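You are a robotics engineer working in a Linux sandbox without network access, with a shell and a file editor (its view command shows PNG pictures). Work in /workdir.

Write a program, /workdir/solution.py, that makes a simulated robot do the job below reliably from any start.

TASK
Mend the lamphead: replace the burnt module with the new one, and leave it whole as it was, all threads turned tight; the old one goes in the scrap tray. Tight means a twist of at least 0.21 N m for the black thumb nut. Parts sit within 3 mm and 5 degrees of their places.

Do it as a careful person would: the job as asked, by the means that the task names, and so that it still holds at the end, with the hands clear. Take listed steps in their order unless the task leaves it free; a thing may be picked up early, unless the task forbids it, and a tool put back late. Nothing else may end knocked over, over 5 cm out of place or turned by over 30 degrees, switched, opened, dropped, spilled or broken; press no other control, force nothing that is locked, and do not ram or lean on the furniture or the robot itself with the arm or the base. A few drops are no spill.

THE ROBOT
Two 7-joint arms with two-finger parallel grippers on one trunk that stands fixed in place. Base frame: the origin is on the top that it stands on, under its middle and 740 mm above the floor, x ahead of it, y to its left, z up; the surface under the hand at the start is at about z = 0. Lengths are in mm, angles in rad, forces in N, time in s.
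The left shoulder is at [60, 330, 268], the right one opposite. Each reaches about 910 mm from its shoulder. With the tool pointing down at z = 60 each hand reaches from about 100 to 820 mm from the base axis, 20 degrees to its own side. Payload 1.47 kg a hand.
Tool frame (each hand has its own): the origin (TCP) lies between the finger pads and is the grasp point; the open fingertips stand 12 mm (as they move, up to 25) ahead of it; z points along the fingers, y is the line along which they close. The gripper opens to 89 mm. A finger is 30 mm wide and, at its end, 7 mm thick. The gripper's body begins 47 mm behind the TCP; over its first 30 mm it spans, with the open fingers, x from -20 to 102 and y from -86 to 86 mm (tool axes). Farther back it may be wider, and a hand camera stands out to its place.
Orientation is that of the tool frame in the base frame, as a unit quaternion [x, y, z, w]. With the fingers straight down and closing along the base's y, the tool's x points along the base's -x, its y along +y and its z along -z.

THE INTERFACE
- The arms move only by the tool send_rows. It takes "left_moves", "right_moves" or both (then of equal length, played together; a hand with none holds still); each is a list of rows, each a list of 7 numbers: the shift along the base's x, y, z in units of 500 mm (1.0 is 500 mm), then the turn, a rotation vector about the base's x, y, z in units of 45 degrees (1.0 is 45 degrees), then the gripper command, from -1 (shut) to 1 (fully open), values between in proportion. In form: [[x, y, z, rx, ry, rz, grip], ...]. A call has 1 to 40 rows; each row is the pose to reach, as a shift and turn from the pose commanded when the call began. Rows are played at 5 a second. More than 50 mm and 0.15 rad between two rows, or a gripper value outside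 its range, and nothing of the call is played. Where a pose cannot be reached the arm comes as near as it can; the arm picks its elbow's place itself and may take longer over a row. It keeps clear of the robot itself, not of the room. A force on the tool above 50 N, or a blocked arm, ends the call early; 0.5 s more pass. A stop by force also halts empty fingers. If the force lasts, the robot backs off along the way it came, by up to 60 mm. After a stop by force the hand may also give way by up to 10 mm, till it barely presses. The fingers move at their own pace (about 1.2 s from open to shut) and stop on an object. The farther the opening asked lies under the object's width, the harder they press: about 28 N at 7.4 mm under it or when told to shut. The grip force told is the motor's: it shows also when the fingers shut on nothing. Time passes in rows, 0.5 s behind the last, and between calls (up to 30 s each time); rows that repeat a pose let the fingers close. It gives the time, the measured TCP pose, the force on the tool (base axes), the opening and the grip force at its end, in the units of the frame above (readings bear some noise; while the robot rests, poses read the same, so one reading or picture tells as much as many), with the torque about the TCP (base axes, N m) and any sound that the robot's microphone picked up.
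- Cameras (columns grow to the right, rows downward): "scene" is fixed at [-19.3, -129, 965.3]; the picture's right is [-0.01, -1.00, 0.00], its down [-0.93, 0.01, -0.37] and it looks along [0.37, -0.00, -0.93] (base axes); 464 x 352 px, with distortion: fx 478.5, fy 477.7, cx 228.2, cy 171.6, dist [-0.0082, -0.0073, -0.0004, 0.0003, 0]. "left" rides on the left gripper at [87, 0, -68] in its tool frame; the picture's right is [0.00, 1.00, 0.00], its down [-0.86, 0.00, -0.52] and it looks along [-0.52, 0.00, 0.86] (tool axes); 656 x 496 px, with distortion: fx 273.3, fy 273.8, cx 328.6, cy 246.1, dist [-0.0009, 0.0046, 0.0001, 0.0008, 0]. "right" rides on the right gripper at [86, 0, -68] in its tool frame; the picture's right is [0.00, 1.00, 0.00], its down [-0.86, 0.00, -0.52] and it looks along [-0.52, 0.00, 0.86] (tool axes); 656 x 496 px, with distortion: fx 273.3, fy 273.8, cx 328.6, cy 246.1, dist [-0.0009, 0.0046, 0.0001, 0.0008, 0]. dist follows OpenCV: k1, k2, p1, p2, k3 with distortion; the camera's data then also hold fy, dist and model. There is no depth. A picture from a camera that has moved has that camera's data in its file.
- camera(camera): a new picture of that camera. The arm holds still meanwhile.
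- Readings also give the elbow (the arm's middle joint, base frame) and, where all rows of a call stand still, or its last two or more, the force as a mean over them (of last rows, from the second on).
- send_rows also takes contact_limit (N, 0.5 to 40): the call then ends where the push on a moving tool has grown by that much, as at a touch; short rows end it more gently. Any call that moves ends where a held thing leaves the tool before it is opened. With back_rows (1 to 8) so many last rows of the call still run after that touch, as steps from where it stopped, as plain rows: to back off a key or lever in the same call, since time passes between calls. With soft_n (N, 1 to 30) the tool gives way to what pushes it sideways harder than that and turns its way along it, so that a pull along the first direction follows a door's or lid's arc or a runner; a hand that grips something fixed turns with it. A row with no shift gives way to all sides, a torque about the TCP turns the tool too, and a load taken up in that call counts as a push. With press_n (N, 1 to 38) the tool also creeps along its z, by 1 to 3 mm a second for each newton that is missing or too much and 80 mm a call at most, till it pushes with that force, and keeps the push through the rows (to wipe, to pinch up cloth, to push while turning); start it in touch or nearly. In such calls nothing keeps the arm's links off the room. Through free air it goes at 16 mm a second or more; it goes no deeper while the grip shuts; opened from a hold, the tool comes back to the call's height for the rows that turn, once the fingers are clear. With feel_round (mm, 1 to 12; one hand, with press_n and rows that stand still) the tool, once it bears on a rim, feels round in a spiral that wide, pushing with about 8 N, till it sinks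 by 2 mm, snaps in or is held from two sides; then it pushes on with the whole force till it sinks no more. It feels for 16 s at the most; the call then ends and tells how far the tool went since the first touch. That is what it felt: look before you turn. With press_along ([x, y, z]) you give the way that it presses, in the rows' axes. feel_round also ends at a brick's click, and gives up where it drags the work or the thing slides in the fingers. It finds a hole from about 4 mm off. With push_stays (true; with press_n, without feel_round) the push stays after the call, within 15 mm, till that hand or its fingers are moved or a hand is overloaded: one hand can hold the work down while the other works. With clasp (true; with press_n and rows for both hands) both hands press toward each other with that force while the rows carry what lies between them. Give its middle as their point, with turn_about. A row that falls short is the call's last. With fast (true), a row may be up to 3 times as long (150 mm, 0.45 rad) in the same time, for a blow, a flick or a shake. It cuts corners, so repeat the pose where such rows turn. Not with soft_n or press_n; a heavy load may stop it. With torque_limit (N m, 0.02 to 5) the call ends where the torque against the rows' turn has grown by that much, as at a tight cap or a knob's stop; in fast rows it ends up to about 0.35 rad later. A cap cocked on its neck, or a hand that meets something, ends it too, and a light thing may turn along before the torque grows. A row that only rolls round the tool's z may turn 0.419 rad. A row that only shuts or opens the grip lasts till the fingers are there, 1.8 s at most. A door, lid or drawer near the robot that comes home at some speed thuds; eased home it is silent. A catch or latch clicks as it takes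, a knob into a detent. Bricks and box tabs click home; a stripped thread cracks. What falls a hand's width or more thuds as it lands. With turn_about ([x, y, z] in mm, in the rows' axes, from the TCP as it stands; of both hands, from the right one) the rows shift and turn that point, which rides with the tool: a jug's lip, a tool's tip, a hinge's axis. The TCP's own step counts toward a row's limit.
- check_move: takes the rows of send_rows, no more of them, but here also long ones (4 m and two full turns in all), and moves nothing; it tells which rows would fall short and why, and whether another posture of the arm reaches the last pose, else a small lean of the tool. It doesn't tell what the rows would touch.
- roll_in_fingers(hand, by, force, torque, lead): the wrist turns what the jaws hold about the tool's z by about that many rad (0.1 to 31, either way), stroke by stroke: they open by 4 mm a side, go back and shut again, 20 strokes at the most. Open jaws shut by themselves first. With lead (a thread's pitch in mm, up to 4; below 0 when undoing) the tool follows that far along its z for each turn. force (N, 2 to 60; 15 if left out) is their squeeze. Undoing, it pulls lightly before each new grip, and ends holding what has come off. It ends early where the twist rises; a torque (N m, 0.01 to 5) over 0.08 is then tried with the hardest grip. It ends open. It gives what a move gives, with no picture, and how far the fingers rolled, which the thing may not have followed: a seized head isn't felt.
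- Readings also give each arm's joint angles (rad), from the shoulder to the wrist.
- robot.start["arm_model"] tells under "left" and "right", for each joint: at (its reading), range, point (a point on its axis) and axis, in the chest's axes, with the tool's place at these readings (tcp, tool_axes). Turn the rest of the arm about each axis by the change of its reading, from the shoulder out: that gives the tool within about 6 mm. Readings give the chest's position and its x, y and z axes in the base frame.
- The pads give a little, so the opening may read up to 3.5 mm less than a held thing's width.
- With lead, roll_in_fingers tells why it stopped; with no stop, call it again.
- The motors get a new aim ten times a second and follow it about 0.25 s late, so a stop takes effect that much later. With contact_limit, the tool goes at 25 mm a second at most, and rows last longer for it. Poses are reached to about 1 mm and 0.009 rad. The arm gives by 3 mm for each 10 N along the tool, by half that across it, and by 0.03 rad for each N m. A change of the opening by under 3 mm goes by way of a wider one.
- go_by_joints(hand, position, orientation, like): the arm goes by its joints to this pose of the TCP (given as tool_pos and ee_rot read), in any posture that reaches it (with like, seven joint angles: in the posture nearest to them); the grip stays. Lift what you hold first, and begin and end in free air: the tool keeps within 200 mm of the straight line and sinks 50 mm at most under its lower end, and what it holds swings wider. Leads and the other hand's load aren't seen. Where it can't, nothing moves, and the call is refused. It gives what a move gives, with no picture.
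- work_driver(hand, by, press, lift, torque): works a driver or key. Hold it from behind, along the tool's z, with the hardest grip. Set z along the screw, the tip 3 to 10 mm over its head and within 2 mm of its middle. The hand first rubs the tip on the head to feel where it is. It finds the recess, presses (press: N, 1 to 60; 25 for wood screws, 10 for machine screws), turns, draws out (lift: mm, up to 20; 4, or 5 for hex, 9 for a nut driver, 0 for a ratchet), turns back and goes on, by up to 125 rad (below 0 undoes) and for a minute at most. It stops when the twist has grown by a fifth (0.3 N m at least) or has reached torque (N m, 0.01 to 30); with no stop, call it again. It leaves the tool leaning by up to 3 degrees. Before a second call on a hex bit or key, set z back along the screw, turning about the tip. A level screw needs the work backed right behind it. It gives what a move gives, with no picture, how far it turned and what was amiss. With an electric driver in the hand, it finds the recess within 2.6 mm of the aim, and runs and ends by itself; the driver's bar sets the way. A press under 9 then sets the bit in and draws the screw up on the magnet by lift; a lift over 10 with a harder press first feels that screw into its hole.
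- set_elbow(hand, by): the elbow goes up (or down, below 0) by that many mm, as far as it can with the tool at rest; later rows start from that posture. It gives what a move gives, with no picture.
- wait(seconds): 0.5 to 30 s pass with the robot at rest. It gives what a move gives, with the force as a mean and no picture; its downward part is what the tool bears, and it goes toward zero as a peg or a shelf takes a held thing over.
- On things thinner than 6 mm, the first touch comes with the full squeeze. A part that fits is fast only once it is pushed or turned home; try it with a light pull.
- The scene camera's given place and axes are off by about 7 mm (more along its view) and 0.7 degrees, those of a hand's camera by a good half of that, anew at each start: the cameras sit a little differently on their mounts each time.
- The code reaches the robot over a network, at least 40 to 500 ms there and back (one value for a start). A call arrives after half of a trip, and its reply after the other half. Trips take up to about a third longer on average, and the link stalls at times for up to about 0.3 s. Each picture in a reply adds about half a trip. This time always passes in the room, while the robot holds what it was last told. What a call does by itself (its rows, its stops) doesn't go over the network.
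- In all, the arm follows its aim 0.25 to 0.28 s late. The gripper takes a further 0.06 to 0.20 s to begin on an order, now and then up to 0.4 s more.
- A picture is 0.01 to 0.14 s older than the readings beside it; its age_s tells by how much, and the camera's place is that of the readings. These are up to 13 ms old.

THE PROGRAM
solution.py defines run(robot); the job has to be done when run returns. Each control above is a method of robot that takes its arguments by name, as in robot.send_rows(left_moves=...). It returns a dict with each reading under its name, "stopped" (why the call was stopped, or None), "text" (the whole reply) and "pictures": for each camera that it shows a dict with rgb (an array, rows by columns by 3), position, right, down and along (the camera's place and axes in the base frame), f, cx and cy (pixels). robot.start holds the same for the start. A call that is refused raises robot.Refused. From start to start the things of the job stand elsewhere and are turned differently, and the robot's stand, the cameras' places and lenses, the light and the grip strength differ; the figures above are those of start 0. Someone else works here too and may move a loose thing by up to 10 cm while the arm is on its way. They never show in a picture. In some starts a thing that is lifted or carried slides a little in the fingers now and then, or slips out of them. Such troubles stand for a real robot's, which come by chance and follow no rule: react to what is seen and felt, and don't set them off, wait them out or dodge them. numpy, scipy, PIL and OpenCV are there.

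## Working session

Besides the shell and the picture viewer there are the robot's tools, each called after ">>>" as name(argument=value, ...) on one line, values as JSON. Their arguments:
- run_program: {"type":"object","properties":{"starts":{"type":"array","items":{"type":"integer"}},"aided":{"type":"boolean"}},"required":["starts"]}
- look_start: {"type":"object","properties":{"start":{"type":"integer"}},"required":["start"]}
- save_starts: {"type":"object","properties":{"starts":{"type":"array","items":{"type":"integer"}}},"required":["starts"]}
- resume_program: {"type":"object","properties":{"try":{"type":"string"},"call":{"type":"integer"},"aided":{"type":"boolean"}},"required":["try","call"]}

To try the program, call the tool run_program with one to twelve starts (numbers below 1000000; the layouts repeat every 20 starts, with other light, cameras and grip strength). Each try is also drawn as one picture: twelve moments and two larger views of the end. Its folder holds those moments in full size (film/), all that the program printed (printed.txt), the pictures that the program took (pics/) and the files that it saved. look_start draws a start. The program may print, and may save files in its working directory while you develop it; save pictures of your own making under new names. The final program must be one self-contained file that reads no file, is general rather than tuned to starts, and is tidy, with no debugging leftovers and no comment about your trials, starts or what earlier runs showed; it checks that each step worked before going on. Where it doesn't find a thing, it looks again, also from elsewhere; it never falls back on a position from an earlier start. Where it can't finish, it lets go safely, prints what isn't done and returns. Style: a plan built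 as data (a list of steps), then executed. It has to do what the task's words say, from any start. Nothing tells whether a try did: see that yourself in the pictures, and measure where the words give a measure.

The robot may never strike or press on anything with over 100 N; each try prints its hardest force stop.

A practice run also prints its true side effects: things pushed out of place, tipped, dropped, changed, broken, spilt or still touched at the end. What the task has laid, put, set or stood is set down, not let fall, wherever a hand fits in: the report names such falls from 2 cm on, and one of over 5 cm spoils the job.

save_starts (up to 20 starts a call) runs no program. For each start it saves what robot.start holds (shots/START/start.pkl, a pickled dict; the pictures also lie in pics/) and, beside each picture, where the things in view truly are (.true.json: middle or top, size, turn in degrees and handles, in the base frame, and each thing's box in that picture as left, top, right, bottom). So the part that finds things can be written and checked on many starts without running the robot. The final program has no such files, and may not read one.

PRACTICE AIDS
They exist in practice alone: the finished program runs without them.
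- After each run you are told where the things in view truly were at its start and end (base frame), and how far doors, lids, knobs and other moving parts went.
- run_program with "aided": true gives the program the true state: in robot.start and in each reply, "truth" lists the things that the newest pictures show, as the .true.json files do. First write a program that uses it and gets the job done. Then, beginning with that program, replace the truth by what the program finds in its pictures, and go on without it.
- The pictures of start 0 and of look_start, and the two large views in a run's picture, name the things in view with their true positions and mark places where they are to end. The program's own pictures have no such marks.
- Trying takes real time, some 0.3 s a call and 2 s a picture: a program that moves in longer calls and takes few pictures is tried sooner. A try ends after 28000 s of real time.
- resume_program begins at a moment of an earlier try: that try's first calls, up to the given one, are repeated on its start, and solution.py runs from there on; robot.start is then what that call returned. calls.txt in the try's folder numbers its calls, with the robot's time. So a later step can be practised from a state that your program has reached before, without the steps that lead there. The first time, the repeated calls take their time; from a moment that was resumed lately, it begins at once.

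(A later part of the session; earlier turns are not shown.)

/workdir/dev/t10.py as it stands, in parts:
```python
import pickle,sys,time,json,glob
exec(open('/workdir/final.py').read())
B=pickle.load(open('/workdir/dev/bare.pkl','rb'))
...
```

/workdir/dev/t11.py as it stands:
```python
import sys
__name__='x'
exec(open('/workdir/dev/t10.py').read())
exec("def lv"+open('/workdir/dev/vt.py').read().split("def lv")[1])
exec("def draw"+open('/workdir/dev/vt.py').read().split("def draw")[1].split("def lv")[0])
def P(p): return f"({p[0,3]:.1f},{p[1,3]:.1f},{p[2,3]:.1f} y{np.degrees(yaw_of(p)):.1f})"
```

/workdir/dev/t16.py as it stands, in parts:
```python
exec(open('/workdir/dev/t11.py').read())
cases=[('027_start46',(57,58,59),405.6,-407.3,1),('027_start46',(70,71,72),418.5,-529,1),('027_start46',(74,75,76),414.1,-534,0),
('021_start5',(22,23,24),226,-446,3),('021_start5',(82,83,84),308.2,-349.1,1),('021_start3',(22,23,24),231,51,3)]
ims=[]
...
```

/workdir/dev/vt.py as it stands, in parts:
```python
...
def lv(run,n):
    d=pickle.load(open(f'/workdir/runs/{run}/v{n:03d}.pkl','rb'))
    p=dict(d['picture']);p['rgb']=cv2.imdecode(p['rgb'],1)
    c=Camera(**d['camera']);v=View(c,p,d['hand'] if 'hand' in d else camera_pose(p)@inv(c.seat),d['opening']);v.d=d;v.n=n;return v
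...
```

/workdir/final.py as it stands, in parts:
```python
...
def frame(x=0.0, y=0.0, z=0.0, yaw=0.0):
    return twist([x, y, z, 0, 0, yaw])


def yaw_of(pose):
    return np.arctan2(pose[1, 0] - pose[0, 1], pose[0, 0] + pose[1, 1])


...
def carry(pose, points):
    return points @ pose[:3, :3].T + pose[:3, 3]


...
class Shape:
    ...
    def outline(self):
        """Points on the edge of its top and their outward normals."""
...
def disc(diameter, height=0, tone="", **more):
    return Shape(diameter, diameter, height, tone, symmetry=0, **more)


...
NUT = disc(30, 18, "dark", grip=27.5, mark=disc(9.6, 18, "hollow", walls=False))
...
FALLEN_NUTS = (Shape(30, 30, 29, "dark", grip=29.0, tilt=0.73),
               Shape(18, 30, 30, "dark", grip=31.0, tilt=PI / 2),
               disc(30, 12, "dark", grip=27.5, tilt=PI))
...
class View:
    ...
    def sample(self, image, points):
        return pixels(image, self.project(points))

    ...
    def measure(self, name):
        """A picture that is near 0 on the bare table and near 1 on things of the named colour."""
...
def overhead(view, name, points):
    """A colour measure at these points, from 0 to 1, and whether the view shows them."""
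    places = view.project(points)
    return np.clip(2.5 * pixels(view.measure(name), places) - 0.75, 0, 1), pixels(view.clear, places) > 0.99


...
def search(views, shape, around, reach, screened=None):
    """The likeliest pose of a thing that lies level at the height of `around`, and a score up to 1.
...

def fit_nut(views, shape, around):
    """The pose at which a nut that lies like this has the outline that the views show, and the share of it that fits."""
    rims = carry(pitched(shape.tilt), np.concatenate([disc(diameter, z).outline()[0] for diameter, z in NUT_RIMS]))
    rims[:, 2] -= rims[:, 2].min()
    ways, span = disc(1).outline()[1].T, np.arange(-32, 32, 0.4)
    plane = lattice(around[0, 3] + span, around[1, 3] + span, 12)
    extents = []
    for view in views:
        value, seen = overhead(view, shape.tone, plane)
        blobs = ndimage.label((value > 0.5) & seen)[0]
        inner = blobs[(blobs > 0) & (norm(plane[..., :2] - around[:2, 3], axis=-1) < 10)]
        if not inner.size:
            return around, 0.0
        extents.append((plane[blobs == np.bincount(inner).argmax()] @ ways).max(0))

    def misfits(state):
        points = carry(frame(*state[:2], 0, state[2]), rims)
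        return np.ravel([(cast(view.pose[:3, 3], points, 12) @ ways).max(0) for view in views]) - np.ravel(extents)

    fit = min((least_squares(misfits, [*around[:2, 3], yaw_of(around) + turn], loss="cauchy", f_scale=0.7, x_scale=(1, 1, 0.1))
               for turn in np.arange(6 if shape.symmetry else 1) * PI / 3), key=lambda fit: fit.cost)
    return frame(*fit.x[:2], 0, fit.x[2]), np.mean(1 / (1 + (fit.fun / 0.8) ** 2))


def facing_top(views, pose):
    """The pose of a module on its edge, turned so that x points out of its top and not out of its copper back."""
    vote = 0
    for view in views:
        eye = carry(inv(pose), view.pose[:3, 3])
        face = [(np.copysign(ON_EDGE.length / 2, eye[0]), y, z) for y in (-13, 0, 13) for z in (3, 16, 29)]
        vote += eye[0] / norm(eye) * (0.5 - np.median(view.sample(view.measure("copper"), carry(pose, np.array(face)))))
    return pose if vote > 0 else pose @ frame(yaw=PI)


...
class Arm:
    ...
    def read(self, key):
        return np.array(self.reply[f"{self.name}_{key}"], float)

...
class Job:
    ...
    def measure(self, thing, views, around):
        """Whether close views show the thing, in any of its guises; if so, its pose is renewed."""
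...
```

View /workdir/dev/m.png

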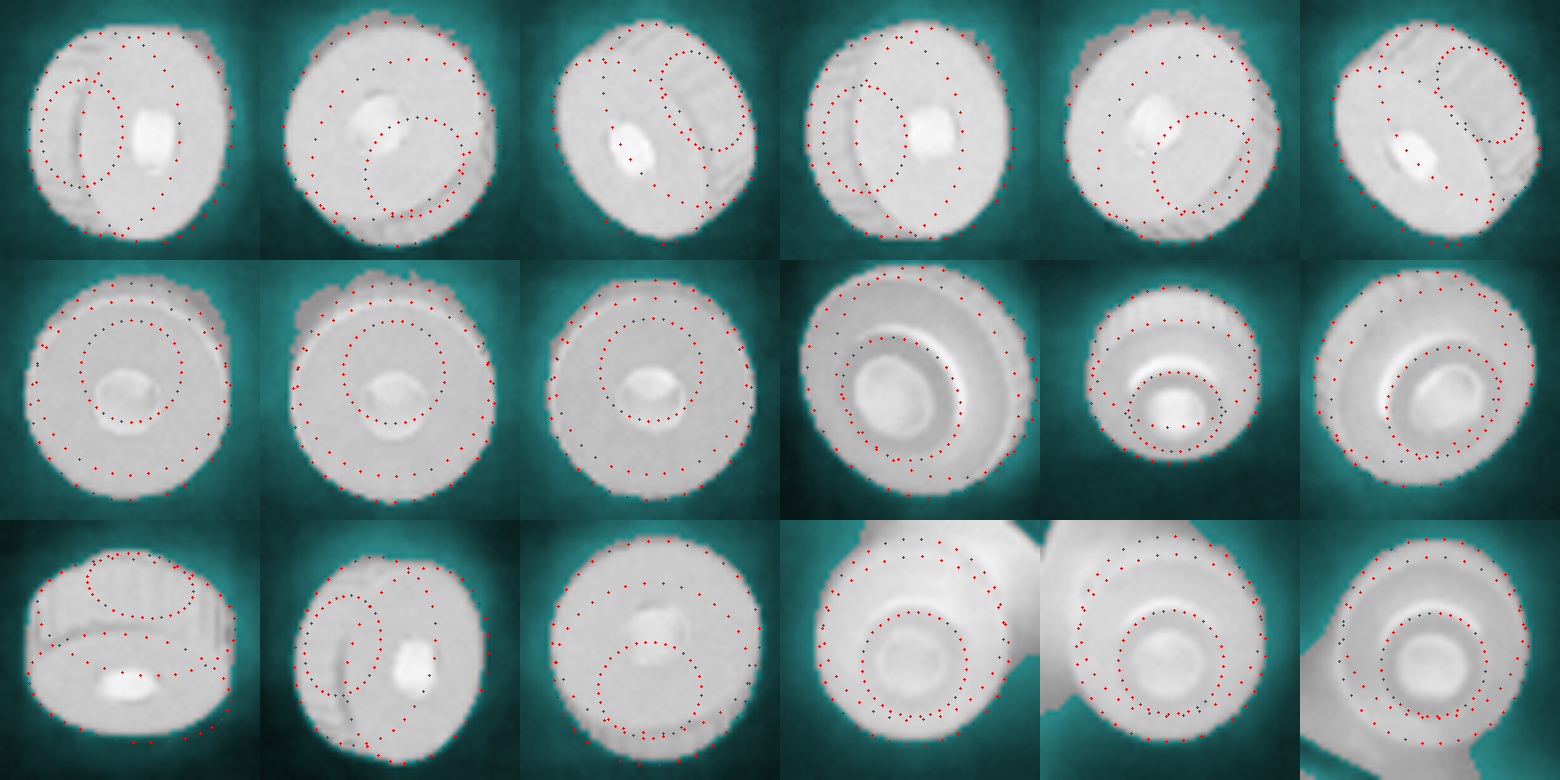

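```bash
cd /workdir; cat > dev/t17.py <<'EOF'
exec(open('/workdir/dev/t11.py').read())
import inspect,re
src=open('/workdir/final.py').read(); src=src[src.index('def fit_nut'):src.index('def facing_top')]
cases=[('027_start46',(57,58,59),405.6,-407.3,1),('027_start46',(70,71,72),418.5,-529,1),('027_start46',(74,75,76),414.1,-534,0),
('021_start5',(22,23,24),226,-446,3),('021_start5',(82,83,84),308.2,-349.1,1),('021_start3',(22,23,24),231,51,3)]
V=[[lv(R,n) for n in ns] for R,ns,*_ in cases]
for thr in (0.6,0.7,0.8):
  for NUT_RIMS in (((29.5, 6), (29.5, -6), (16, -12)),((29,5.8),(29,-5.8),(16,-12))):
    exec(src.replace('value, seen = overhead(view, shape.tone, plane)','value, seen = view.sample(view.measure("dark"), plane), view.sample(view.clear, plane) > 0.99').replace('value > 0.5',f'value > {thr}'))
    print(thr,NUT_RIMS[0],' | '.join(' '.join(('*' if j==k else '')+f"{fit_nut(vs,s,frame(x,y))[1]:.2f}"[1:] for j,s in enumerate((NUT,*FALLEN_NUTS))) for vs,(_,_,x,y,k) in zip(V,cases)))
# typical level of the nut in the measure, over many runs
for f in sorted(glob.glob('/workdir/runs/02[23]_*/log.txt')):
    m=re.search(r'refine \[view(\d+)\] dark \S+ \S+.*?False -> \[\(([-\d.]+),([-\d.]+),-?0\.0',open(f).read())
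    v=lv(f.split('/')[-2],int(m[1])); p=frame(float(m[2]),float(m[3]))
    top=v.sample(v.measure('dark'),carry(p,disc(22,18).outline()[0])); side=v.sample(v.measure('dark'),carry(p@frame(yaw=yaw_of(v.hand)),np.array([(-15,0,9),(-15,0,7.5),(-17,0,0)])))
    print(f.split('/')[-2][9:],f"top {top.min():.2f} side",side.round(2),end='; ')
EOF
python3 dev/t17.py
```

```text
0.6 (29.5, 6) .79 *.76 .54 .54 | .77 *.77 .56 .52 | *.86 .71 .50 .55 | .41 .41 .35 *.82 | .69 *.71 .60 .56 | .15 .21 .16 *.29
0.6 (29, 5.8) .75 *.80 .54 .50 | .73 *.80 .56 .47 | *.82 .71 .51 .49 | .41 .40 .37 *.86 | .71 *.78 .63 .54 | .15 .21 .16 *.30
0.7 (29.5, 6) .75 *.61 .53 .55 | .74 *.66 .57 .54 | *.75 .63 .51 .54 | .40 .40 .33 *.65 | .55 *.60 .54 .56 | .26 .31 .27 *.40
0.7 (29, 5.8) .80 *.77 .55 .52 | .78 *.79 .58 .51 | *.85 .72 .55 .50 | .40 .41 .35 *.79 | .64 *.69 .59 .56 | .27 .30 .26 *.43
0.8 (29.5, 6) .49 *.50 .46 .50 | .57 *.48 .52 .53 | *.36 .41 .40 .46 | .22 .26 .31 *.26 | .33 *.40 .40 .40 | .22 .24 .23 *.19
0.8 (29, 5.8) .60 *.56 .50 .53 | .67 *.61 .56 .54 | *.42 .44 .42 .43 | .23 .28 .33 *.28 | .40 *.46 .44 .45 | .21 .19 .23 *.26
20 top 0.73 side [0.88 0.78 0.42]; 22 top 0.79 side [0.91 0.82 0.36]; 23 top 0.77 side [0.91 0.81 0.38]; 25 top 0.86 side [0.89 0.77 0.45]; 26 top 0.76 side [0.91 0.82 0.42]; 27 top 0.84 side [0.86 0.77 0.27]; 28 top 0.84 side [0.91 0.84 0.42]; 29 top 0.86 side [0.85 0.71 0.28]; 32 top 0.84 side [0.88 0.79 0.32]; 39 top 0.76 side [0.91 0.82 0.37]; 21 top 0.69 side [0.92 0.89 0.58]; 24 top 0.73 side [0.87 0.79 0.33]; 30 top 0.68 side [0.91 0.86 0.51]; 31 top 0.73 side [0.87 0.8  0.38]; 33 top 0.78 side [0.94 0.9  0.47]; 34 top 0.68 side [0.9  0.86 0.41]; 35 top 0.78 side [0.95 0.92 0.35]; 36 top 0.76 side [0.94 0.9  0.46]; 37 top 0.79 side [0.9  0.85 0.44]; 38 top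 0.71 side [0.91 0.83 0.44]; 42 top 0.80 side [0.87 0.72 0.36]; 43 top 0.72 side [0.88 0.8  0.41]; 
```

```bash
cd /workdir; ls; ls dev src; wc -l src/*; cat dev/build.sh; diff -r src dev/src_027
```

```text
__pycache__
dev
final.py
pics
runs
shots
solution.py
src
start0
dev:
bare.pkl
build.sh
cal0.py
col.py
core0.py
debug.py
kin.py
lg.sh
lib0.py
lib1.py
m.png
m2.png
meas.py
mem.py
mont.py
ortho.py
scenes0.png
scenes1.png
slides.py
src_016
src_020
src_021
src_022
src_024
src_027
sub.py
summ.py
t1.py
t10.py
t11.py
t12.py
t13.py
t14.py
t15.py
t16.py
t17.py
t2.py
t3.py
t4.py
t5.py
t6.py
t7.py
t8.py
t9.py
vis0.py
vt.py
x_drop.py
x_torque.py
x_turn.py

src:
a_geometry.py
b_vision.py
c_arm.py
d_bench.py
e_job.py
  199 src/a_geometry.py
  293 src/b_vision.py
  189 src/c_arm.py
  210 src/d_bench.py
  657 src/e_job.py
 1548 total
#!/bin/bash
cd /workdir
cat src/a_geometry.py src/b_vision.py src/c_arm.py src/d_bench.py src/e_job.py > final.py
if [ "$1" = final ]; then cp final.py solution.py; else cat final.py dev/debug.py $1 > solution.py; fi
python3 -m py_compile solution.py && wc -l solution.py
diff -r src/a_geometry.py dev/src_027/a_geometry.py
91,95d90
< def cast(eye, points, z):
<     """Where the lines of sight from an eye through the points are at the height z."""
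<     return eye + (points - eye) * (z - eye[2]) / (points[..., 2:] - eye[2])
< 
< 
119d113
<     tilt: float = 0.0         # how far a toppled thing's top has tipped, toward x
168,171d161
< NUT_RIMS = ((29.5, 6), (29.5, -6), (16, -12))       # diameters, and heights over the middle of its head
< FALLEN_NUTS = (Shape(30, 30, 29, "dark", grip=29.0, tilt=0.73),
<                Shape(18, 30, 30, "dark", grip=31.0, tilt=PI / 2),
<                disc(30, 12, "dark", grip=27.5, tilt=PI))
178,179c168,169
< ON_EDGE = Shape(12, 32, 32, "odd", grip=34.0, tilt=PI / 2)
< FACE_DOWN = Shape(32, 32, 12, "copper", symmetry=PI / 2, grip=26.5, tilt=PI)
---
> ON_EDGE = Shape(12, 32, 32, "odd", grip=34.0)       # a toppled module; its top faces along x
> FACE_DOWN = Shape(32, 32, 12, "copper", symmetry=PI / 2, grip=26.5)
diff -r src/b_vision.py dev/src_027/b_vision.py
248,271d247
< def fit_nut(views, shape, around):
<     """The pose at which a nut that lies like this has the outline that the views show, and the share of it that fits."""
<     rims = carry(pitched(shape.tilt), np.concatenate([disc(diameter, z).outline()[0] for diameter, z in NUT_RIMS]))
<     rims[:, 2] -= rims[:, 2].min()
<     ways, span = disc(1).outline()[1].T, np.arange(-32, 32, 0.4)
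<     plane = lattice(around[0, 3] + span, around[1, 3] + span, 12)
<     extents = []
<     for view in views:
<         value, seen = overhead(view, shape.tone, plane)
<         blobs = ndimage.label((value > 0.5) & seen)[0]
<         inner = blobs[(blobs > 0) & (norm(plane[..., :2] - around[:2, 3], axis=-1) < 10)]
<         if not inner.size:
<             return around, 0.0
<         extents.append((plane[blobs == np.bincount(inner).argmax()] @ ways).max(0))
< 
<     def misfits(state):
<         points = carry(frame(*state[:2], 0, state[2]), rims)
<         return np.ravel([(cast(view.pose[:3, 3], points, 12) @ ways).max(0) for view in views]) - np.ravel(extents)
< 
<     fit = min((least_squares(misfits, [*around[:2, 3], yaw_of(around) + turn], loss="cauchy", f_scale=0.7, x_scale=(1, 1, 0.1))
<                for turn in np.arange(6 if shape.symmetry else 1) * PI / 3), key=lambda fit: fit.cost)
<     return frame(*fit.x[:2], 0, fit.x[2]), np.mean(1 / (1 + (fit.fun / 0.8) ** 2))
< 
< 
diff -r src/d_bench.py dev/src_027/d_bench.py
33,34c33,34
<             Thing("first nut", NUT, (STUDS[0], 90.0), guises=FALLEN_NUTS),
<             Thing("second nut", NUT, (STUDS[1], 90.0), guises=FALLEN_NUTS),
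---
>             Thing("first nut", NUT, (STUDS[0], 90.0)),
>             Thing("second nut", NUT, (STUDS[1], 90.0)),
83c83
<                     between = cast(eye, points, z)
---
>                     between = points + (eye - points) * (z - points[..., 2:]) / (eye[2] - points[..., 2:])
```

```bash
cd /workdir; cat src/a_geometry.py src/b_vision.py
```

```text
"""Mend the lamphead: open it, swap the burnt module for the new one and close it again.

Lengths are in mm, angles in rad. Poses are 4x4 matrices in the base frame. A thing's frame lies in
the middle of its underside, x along its length. A hand's frame lies at the TCP, with z pointing
back along the fingers, y along the line on which they close and x away from the hand's camera.
"""
from dataclasses import dataclass, field, replace
from itertools import cycle

import cv2
import numpy as np
from numpy import pi as PI
from numpy.linalg import inv, norm
from scipy import ndimage
from scipy.optimize import least_squares
from scipy.spatial.transform import Rotation


class Trouble(Exception):
    """A step did not go as it should; it may be tried again."""


# ---------------------------------------------------------------- geometry

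def wrap(angle, period=2 * PI):
    return (angle + period / 2) % period - period / 2


def twist(vector):
    """The pose made of a shift and a rotation vector."""
    pose = np.eye(4)
    pose[:3, 3] = vector[:3]
    pose[:3, :3] = Rotation.from_rotvec(vector[3:6]).as_matrix()
    return pose


def pitched(angle):
    return twist([0, 0, 0, 0, angle, 0])


def frame(x=0.0, y=0.0, z=0.0, yaw=0.0):
    return twist([x, y, z, 0, 0, yaw])


def yaw_of(pose):
    return np.arctan2(pose[1, 0] - pose[0, 1], pose[0, 0] + pose[1, 1])


def upright(pose, z):
    """The level pose with this one's place and heading, at the height z."""
    return frame(pose[0, 3], pose[1, 3], z, yaw_of(pose))


def raised(pose, height):
    return frame(z=height) @ pose


def gap(start, goal):
    """Shift and rotation vector, in base axes, from one pose to another."""
    turn = Rotation.from_matrix(goal[:3, :3] @ start[:3, :3].T).as_rotvec()
    return np.r_[goal[:3, 3] - start[:3, 3], turn]


def lean_of(pose):
    """The rotation vector that is left of a pose when its heading is taken out."""
    return gap(np.eye(4), frame(yaw=-yaw_of(pose)) @ pose)[3:]


def shifted(pose, step):
    """The pose after a step as gap() gives it."""
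    moved = twist(step)
    moved[:3, :3] = moved[:3, :3] @ pose[:3, :3]
    moved[:3, 3] += pose[:3, 3]
    return moved


def apart(one, other):
    return norm(one[:2, 3] - other[:2, 3])


def carry(pose, points):
    return points @ pose[:3, :3].T + pose[:3, 3]


def lattice(xs, ys, z):
    """Points of a level grid, indexed by x and y."""
    x, y = np.meshgrid(xs, ys, indexing="ij")
    return np.stack([x, y, np.full(x.shape, float(z))], -1)


def cast(eye, points, z):
    """Where the lines of sight from an eye through the points are at the height z."""
    return eye + (points - eye) * (z - eye[2]) / (points[..., 2:] - eye[2])


def slab(back, front, half_width, z):
    """Points that cover a level rectangle, at most 12 mm apart."""
    xs = np.linspace(back, front, int((front - back) / 12) + 2)
    ys = np.linspace(-half_width, half_width, int(half_width / 6) + 2)
    return lattice(xs, ys, z).reshape(-1, 3)


# ---------------------------------------------------------------- the things

@dataclass(frozen=True)
class Shape:
    length: float
    width: float
    height: float
    tone: str = ""            # the colour measure that sets it off from its surroundings
    symmetry: float = PI      # turn after which it looks the same; 0 for a round thing
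    walls: bool = True        # whether its sides share that colour
    grip: float = 0.0         # height of the TCP over its underside when it is picked up
    holes: tuple = ()         # cut-outs: place along its length and shape
    core: str = ""            # a second colour that its middle must show
    mark: object = None       # the shape of a feature in its middle that shows better than its outline
    held_mark: object = None  # one that does so only between the fingers
    slope: float = np.inf     # how steeply it rises from its front edge
    tilt: float = 0.0         # how far a toppled thing's top has tipped, toward x

    @property
    def is_plate(self):
        return self.length > 3 * self.width

    def depth(self, x, y):
        """How far points lie outside its outline (below 0: inside)."""
        if not self.symmetry:
            return np.hypot(x, y) - self.width / 2
        return np.maximum(abs(x) - self.length / 2, abs(y) - self.width / 2)

    def solid(self, x, y):
        return np.all([self.depth(x, y) < 0] + [hole.depth(x - place, y) > 0 for place, hole in self.holes], 0)

    def outline(self):
        """Points on the edge of its top and their outward normals."""
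        if not self.symmetry:
            normals = np.array([(np.cos(a), np.sin(a), 0) for a in np.arange(32) * PI / 16])
            return normals * self.width / 2 + (0, 0, self.height), normals
        x, y, z = self.length / 2, self.width / 2, self.height
        along = np.linspace(2 - x, x - 2, max(18, int(x / 1.5)))
        across = np.linspace(1.5 - y, y - 1.5, int(y / 0.85))
        pairs = [[(a, s * y, z), (0, s, 0)] for a in along for s in (-1, 1)]
        pairs += [[(s * x, a, z), (s, 0, 0)] for a in across for s in (-1, 1)]
        return np.array(pairs).transpose(1, 0, 2)

    def turns(self):
        """The turns about its upright axis that leave it as it is, the smallest first."""
        step = self.symmetry or PI / 6
        return sorted(wrap(np.arange(0, 2 * PI - 0.01, step)), key=abs)


def disc(diameter, height=0, tone="", **more):
    return Shape(diameter, diameter, height, tone, symmetry=0, **more)


STUDS = (-80.0, 80.0)         # places along the lamphead
NESTS = (-44.0, 0.0, 44.0)
STUD_TOP = 104.0
NUT_FREE = 102.0              # a nut's underside when it has been drawn off the thread
NEST_FLOOR = 45.0
NEST_RIM = 49.0
TRAY_FLOOR = 4.0
THREAD_PITCH = 1.25
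UNDERCUT = 10.0               # how much deeper a plate is gripped where there is room under it
TIGHT = 0.3                   # N m at the wrist, safely over the 0.21 asked for

NUT = disc(30, 18, "dark", grip=27.5, mark=disc(9.6, 18, "hollow", walls=False))
NUT_RIMS = ((29.5, 6), (29.5, -6), (16, -12))       # diameters, and heights over the middle of its head
FALLEN_NUTS = (Shape(30, 30, 29, "dark", grip=29.0, tilt=0.73),
               Shape(18, 30, 30, "dark", grip=31.0, tilt=PI / 2),
               disc(30, 12, "dark", grip=27.5, tilt=PI))
HOOD = Shape(192, 56, 11, "purple", grip=22.5, holes=((0, Shape(124, 34, 0)),))
LENS = Shape(184, 50, 9, "glass", grip=23.3)
REFLECTOR = Shape(184, 44, 12, "metal", walls=False, grip=24.2, holes=tuple((x, disc(29)) for x in NESTS))
MODULE = Shape(32, 32, 12, "white", symmetry=PI / 2, walls=False, grip=28.0, core="yellow",
               held_mark=Shape(19.5, 19.5, 12.6, "diodes", walls=False))
BURNT = replace(MODULE, tone="scorched", core="dark", held_mark=None)
ON_EDGE = Shape(12, 32, 32, "odd", grip=34.0, tilt=PI / 2)
FACE_DOWN = Shape(32, 32, 12, "copper", symmetry=PI / 2, grip=26.5, tilt=PI)
SCRAPPED = Shape(32, 32, 12, "not red", symmetry=PI / 2)
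TRAY = Shape(130, 100, 30, "red")
LEAFLET = Shape(424, 196, 270, slope=2.0)
WALL = Shape(1000, 3000, 900)
LAMP_BODY = [(0, Shape(244, 84, 12)), (0, Shape(214, 56, 58))] + [(x, disc(10, STUD_TOP)) for x in STUDS]
ROBOT_BODY = [((60, 330), 63), ((60, -330), 63), ((0, 0), 75)]      # middles and radii of its columns


@dataclass(eq=False)
class Thing:
    name: str
    shape: Shape
    seat: tuple = None        # where it belongs: place along the lamphead and height
    place: str = "lamp"       # "lamp", "hand", "table", "tray" or "lost"
    pose: np.ndarray = None   # where it was last known to be
    guises: tuple = ()        # the shapes that it can show, the upright one first

    def __post_init__(self):
        self.guises = (self.shape, *self.guises)


# ---------------------------------------------------------------- seeing

def camera_pose(picture):
    u, _, vt = np.linalg.svd(np.array([picture["right"], picture["down"], picture["along"]], float).T)
    pose = frame(*picture["position"])
    pose[:3, :3] = u @ vt
    return pose


def fingertip(opening):
    """How far the fingertips stand ahead of the TCP."""
    return np.interp(opening, [20, 32, 44, 50, 56, 70, 89], [25.2, 25, 24, 23.1, 22.2, 19, 12])


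@dataclass
class Camera:
    """A hand's camera: its stated seat on the hand, that seat's error and the table's colour in it."""
    seat: np.ndarray
    error: np.ndarray = field(default_factory=lambda: np.eye(4))
    table: np.ndarray = None
    doubt: float = 3.0        # mm by which it may still be off

    def learn_table(self, views):
        ground = lattice(np.arange(120, 420, 6), np.arange(-600, 600, 6), 0).reshape(-1, 3)
        colours = np.concatenate([np.stack([view.sample(hue, ground) for hue in view.tones()[:2]], 1)
                                  [view.sample(view.clear, ground) > 0.99] for view in views])
        self.table = np.median(colours, 0)
        for _ in range(3):
            self.table = np.median(colours[abs(colours - self.table).max(1) < 0.06], 0)


class View:
    """One picture of a hand's camera, with its geometry and its colour measures."""

    def __init__(self, camera, picture, hand, opening):
        self.camera, self.hand = camera, hand
        self.focal = np.array([picture["f"], picture.get("fy", picture["f"])])
        self.centre = np.array([picture["cx"], picture["cy"]])
        self.distortion = picture.get("dist", np.zeros(5))
        self.rgb = picture["rgb"]
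        self.clear = self.past_gripper(opening)
        self.measures = {}

    @property
    def pose(self):
        return self.hand @ self.camera.seat @ self.camera.error

    def project(self, points):
        """Pixels of points; those far outside the field of view land far outside the picture."""
        local = carry(inv(self.pose), points)
        flat = np.clip(local[..., :2] / np.maximum(local[..., 2:], 1.0), -2.5, 2.5)
        x, y = flat[..., 0], flat[..., 1]
        k1, k2, p1, p2, k3 = self.distortion
        r2 = x * x + y * y
        gain = 1 + r2 * (k1 + r2 * (k2 + r2 * k3))
        bent = np.stack([x * gain + 2 * p1 * x * y + p2 * (r2 + 2 * x * x),
                         y * gain + p1 * (r2 + 2 * y * y) + 2 * p2 * x * y], -1)
        return bent * self.focal + self.centre

    def sample(self, image, points):
        return pixels(image, self.project(points))

    def past_gripper(self, opening):
        """1 where the gripper does not hide the room."""
        mask = np.zeros(self.rgb.shape[:2], np.float32)
        mask[5:int(0.91 * len(mask)), 5:-5] = 1
        inner, tip = opening / 2, fingertip(opening) + 1.5
        finger = [(inner, -tip), (inner + 9, -tip), (inner, 22), (inner + 25, 22)]
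        linkage = [(inner + 4, 17), (inner + 24, 17), (inner + 44, 50), (8, 62)]
        for side in (-1, 1):
            for section in (finger, linkage):
                corners = np.array([(x, side * y, z) for x in (-16, 16) for y, z in section])
                outline = np.rint(self.project(carry(self.hand, corners))).astype(np.int32)
                cv2.fillConvexPoly(mask, cv2.convexHull(outline), 0)
        return mask

    def tones(self):
        """Two hues and the brightness, all on a logarithmic scale."""
        red, green, blue = np.log(cv2.GaussianBlur(self.rgb.astype(np.float32), (0, 0), 1.0) + 6).transpose(2, 0, 1)
        return red - blue, red - 2 * green + blue, green

    def measure(self, name):
        """A picture that is near 0 on the bare table and near 1 on things of the named colour."""
        if name not in self.measures:
            warm, tint, light = self.tones()
            cool, tint = self.camera.table[0] - warm, tint - self.camera.table[1]
            odd = np.hypot(cool, 0.7 * tint)
            plain = (odd < 0.05) & (self.clear > 0)
            level = np.median(light[plain] if plain.sum() > 500 else light)
            light = light - level
            red, green, blue = (self.rgb / np.exp(level)).transpose(2, 0, 1)
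            warmth = np.exp(self.camera.table[0] / 2)
            table, smooth = (odd < 0.055) & (light > -0.8), cv2.GaussianBlur(tint, (0, 0), 1.2)
            recipes = {
                "table": lambda: table,
                "warm": lambda: table | (cool < -0.3),
                "yellow": lambda: -smooth / 0.2,
                "diodes": lambda: cv2.morphologyEx(np.clip(-smooth / 0.2, -0.3, 1.0), cv2.MORPH_CLOSE, np.ones((7, 7))),
                "scorched": lambda: np.clip(np.minimum(smooth / 0.1, 4 - smooth / 0.1), -0.3, 1.0),
                "purple": lambda: (blue - green + 0.15) / 0.75,
                "odd": lambda: np.minimum(odd / 0.18, 1.2),
                "red": lambda: np.minimum(-cool / 0.7, tint),
                "not red": lambda: 1 - tint,
                "copper": lambda: np.clip(-cool / 0.4, -0.5, 1.2),
                "glass": lambda: np.clip(cool / 0.09, -0.5, 1.0),
                "metal": lambda: np.clip(cool / 0.32, -0.5, 1.0),
                "white": lambda: np.clip(np.minimum(light / 0.35, odd / 0.12), -0.3, 1.2),
                "hollow": lambda: -light / 1.2,
                "dark": lambda: 1.15 - (red - 0.5 * blue) / (warmth - 0.5 / warmth) * 1.3,
            }
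            self.measures[name] = recipes[name]().astype(np.float32)
        return self.measures[name]


def pixels(image, places):
    return ndimage.map_coordinates(image, [places[..., 1], places[..., 0]], order=1, cval=0.0)


def overhead(view, name, points):
    """A colour measure at these points, from 0 to 1, and whether the view shows them."""
    places = view.project(points)
    return np.clip(2.5 * pixels(view.measure(name), places) - 0.75, 0, 1), pixels(view.clear, places) > 0.99


def best_match(picture, points, template, size, yaws):
    """The pose in an overhead picture that suits a template (x, y -> weights) best, and its score."""
    cell = points[1, 0, 0] - points[0, 0, 0]
    span = np.arange(-int(size / cell), int(size / cell) + 1) * cell
    scores = []
    for yaw in yaws:
        local = carry(frame(yaw=-yaw), lattice(span, span, 0))
        weights = template(local[..., 0], local[..., 1]).astype(np.float32)
        response = cv2.filter2D(picture.astype(np.float32), -1, weights, borderType=cv2.BORDER_CONSTANT)
        place = np.unravel_index(response.argmax(), response.shape)
        scores.append((response[place], *points[place][:2], yaw))
    score, x, y, yaw = max(scores)
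    return frame(x, y, 0, yaw), score


def search(views, shape, around, reach, screened=None):
    """The likeliest pose of a thing that lies level at the height of `around`, and a score up to 1.

    screened(eye, points) tells which points lie under or behind other things.
    """
    size = np.hypot(shape.length, shape.width) / 2 + 12
    cell = 2.0 if reach < 300 else 3.0
    span = np.arange(-reach - size, reach + size, cell)
    floor = around[2, 3]
    points = lattice(around[0, 3] + span, around[1, 3] + span, floor + shape.height * (0.6 if shape.walls else 1))
    total, core, weight = 0.003, 0.0, 0.01
    for view in views:
        value, seen = overhead(view, shape.tone, points)
        if screened:
            seen &= ~screened(view.pose[:3, 3], points)
        sharpness = seen * (300 / norm(points - view.pose[:3, 3], axis=-1)) ** 2
        total, weight = total + value * sharpness, weight + sharpness
        if shape.core:
            core += overhead(view, shape.core, points)[0] * sharpness
    if shape.core:
        total *= ndimage.maximum_filter(np.minimum(2 * core / weight, 1), 2 * round(8 / cell) + 1)

    def template(x, y):
        inside = shape.solid(x, y)
        outside = (shape.depth(x, y) < 11) & ~ndimage.binary_dilation(inside, iterations=1 + shape.walls)
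        return inside / inside.sum() - outside / outside.sum()

    step = 8 / size if shape.symmetry else PI
    yaws = yaw_of(around) + np.arange(-0.5, 0.5, step / (shape.symmetry or PI)) * shape.symmetry
    pose, score = best_match(total / weight, points, template, size, yaws)
    return raised(pose, floor), score


def edges(view, shape, pose, reach):
    """Look across the outline for its edges: model points, pixels found, their normals, points in view."""
    points, normals = shape.outline()
    if shape.walls:
        facing = ((carry(inv(pose), view.pose[:3, 3]) - points) * normals).sum(1) > 0
        points[facing, 2] = 0
    places = view.project(carry(pose, points))
    along = view.project(carry(pose, points + 0.1 * np.cross((0, 0, 1), normals))) - places
    along /= norm(along, axis=1, keepdims=True) + 1e-9
    across = along[:, ::-1] * (1, -1)
    across *= np.sign(((view.project(carry(pose, points + 0.1 * normals)) - places) * across).sum(1))[:, None]
    offsets = np.arange(-reach - 2, reach + 2.1, 0.5)
    lines = places[:, None] + offsets[:, None] * across[:, None]
    profile = sum(pixels(view.measure(shape.tone), lines + k * along[:, None]) for k in (-1.5, 0, 1.5)) / 3
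    fall = -2 * ndimage.gaussian_filter1d(profile, 1.6, axis=1, order=1, mode="nearest")
    peak = np.clip((fall * np.exp(-0.5 * (offsets / (1.3 * reach)) ** 2)).argmax(1), 1, len(offsets) - 2)
    before, top, after = (fall[np.arange(len(points)), peak + k] for k in (-1, 0, 1))
    offset = offsets[peak] + 0.5 * np.clip(0.5 * (before - after) / np.minimum(before - 2 * top + after, -1e-6), -1, 1)
    found = places + offset[:, None] * across
    visible = (pixels(view.clear, found - 2.5 * across) > 0.99) & (pixels(view.clear, places - 2.5 * across) > 0.99)
    if shape.tone in ("glass", "metal"):
        visible &= sum(pixels(view.measure("warm"), found + k * across) for k in (3, 4.5, 6)) > 1.5
    good = visible & (top > 0.05) & (abs(offset) < reach)
    return points[good], found[good], across[good], visible.sum()


def refine(views, shape, pose, spread, reach=10, calibrate=False):
    """Fit a thing's outline to its edges; spread is how far each of its six freedoms is in doubt.

    With calibrate, the error of the camera's seat is fitted as well. Gives the pose and the share
    of the outline in view that lies on an edge.
    """
    camera, shape = views[0].camera, shape.mark or shape
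    error = camera.error
    spread = np.r_[spread, 0.5, [3, 3, 3, 0.01, 0.01, 0.01] if calibrate else []]
    state = np.zeros(len(spread))

    def misfits(state):
        change = state * spread
        if calibrate:
            camera.error = error @ twist(change[7:])
        moved = pose @ twist(change[:6])
        return np.concatenate([((view.project(carry(moved, points)) - found) * across).sum(1) + change[6]
                               for view, (points, found, across, _) in zip(views, seen)])

    for width in (reach, 0.7 * reach, 0.4 * reach, 3, 3):
        seen = [edges(view, shape, pose @ twist((state * spread)[:6]), max(width, 3)) for view in views]
        scale = max(0.5, width / 5)
        state = least_squares(lambda s: np.r_[np.arcsinh(misfits(s) / scale) * 0.7, s], state, method="lm").x
    support = (abs(misfits(state)) < 1.3).sum() / max(25, sum(count for *_, count in seen))
    return pose @ twist((state * spread)[:6]), support


def refine_level(views, shape, pose, reach=10, calibrate=False):
    """The same for a thing that lies level on a floor of known height."""
    doubt = 0.01 if calibrate else views[0].camera.doubt
    fitted, support = refine(views, shape, pose, (8, 8, doubt, 1e-5, 1e-5, 0.2 if shape.symmetry else 1e-5), reach, calibrate)
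    return upright(fitted, pose[2, 3]), support


def lies_flat(pose):
    return abs(pose[2, 3]) < 2.5 and norm(lean_of(pose)) < 0.045


def refine_resting(views, shape, pose):
    """The same for a thing that may lean on something or lie on top of it."""
    tilt = 0.15 if shape.symmetry else 1e-5
    for reach in (20, 10):
        pose, support = refine(views, shape, pose, (10, 10, 12, tilt, tilt, 0.2 if shape.symmetry else 1e-5), reach)
    if -6 < pose[2, 3] < 2.5 + views[0].camera.doubt and norm(lean_of(pose)) * shape.length < 8:
        return refine_level(views, shape, upright(pose, 0))
    return pose, support


def fit_nut(views, shape, around):
    """The pose at which a nut that lies like this has the outline that the views show, and the share of it that fits."""
    rims = carry(pitched(shape.tilt), np.concatenate([disc(diameter, z).outline()[0] for diameter, z in NUT_RIMS]))
    rims[:, 2] -= rims[:, 2].min()
    ways, span = disc(1).outline()[1].T, np.arange(-32, 32, 0.4)
    plane = lattice(around[0, 3] + span, around[1, 3] + span, 12)
    extents = []
    for view in views:
        value, seen = overhead(view, shape.tone, plane)
        blobs = ndimage.label((value > 0.5) & seen)[0]
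        inner = blobs[(blobs > 0) & (norm(plane[..., :2] - around[:2, 3], axis=-1) < 10)]
        if not inner.size:
            return around, 0.0
        extents.append((plane[blobs == np.bincount(inner).argmax()] @ ways).max(0))

    def misfits(state):
        points = carry(frame(*state[:2], 0, state[2]), rims)
        return np.ravel([(cast(view.pose[:3, 3], points, 12) @ ways).max(0) for view in views]) - np.ravel(extents)

    fit = min((least_squares(misfits, [*around[:2, 3], yaw_of(around) + turn], loss="cauchy", f_scale=0.7, x_scale=(1, 1, 0.1))
               for turn in np.arange(6 if shape.symmetry else 1) * PI / 3), key=lambda fit: fit.cost)
    return frame(*fit.x[:2], 0, fit.x[2]), np.mean(1 / (1 + (fit.fun / 0.8) ** 2))


def facing_top(views, pose):
    """The pose of a module on its edge, turned so that x points out of its top and not out of its copper back."""
    vote = 0
    for view in views:
        eye = carry(inv(pose), view.pose[:3, 3])
        face = [(np.copysign(ON_EDGE.length / 2, eye[0]), y, z) for y in (-13, 0, 13) for z in (3, 16, 29)]
        vote += eye[0] / norm(eye) * (0.5 - np.median(view.sample(view.measure("copper"), carry(pose, np.array(face)))))
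    return pose if vote > 0 else pose @ frame(yaw=PI)


def find_leaflet(points, bare):
    """The leaflet's pose, from the straight foot and the two ends of what hides the table."""
    def template(x, y):
        half = LEAFLET.length / 2
        foot = (abs(x) < half) & (y > 0) & (y < 40)
        front = (abs(x) < half) & (y < 0) & (y > -20)
        ends = (abs(x) > half) & (abs(x) < half + 40) & (y > 0) & (y < 40)
        return foot / foot.sum() - 0.5 * front / front.sum() - 0.5 * ends / ends.sum()

    pose, score = best_match(~bare, points, template, LEAFLET.length / 2 + 50, np.radians(np.arange(-150, -29, 2)))
    return pose @ frame(y=LEAFLET.width / 2 - 8), score
```

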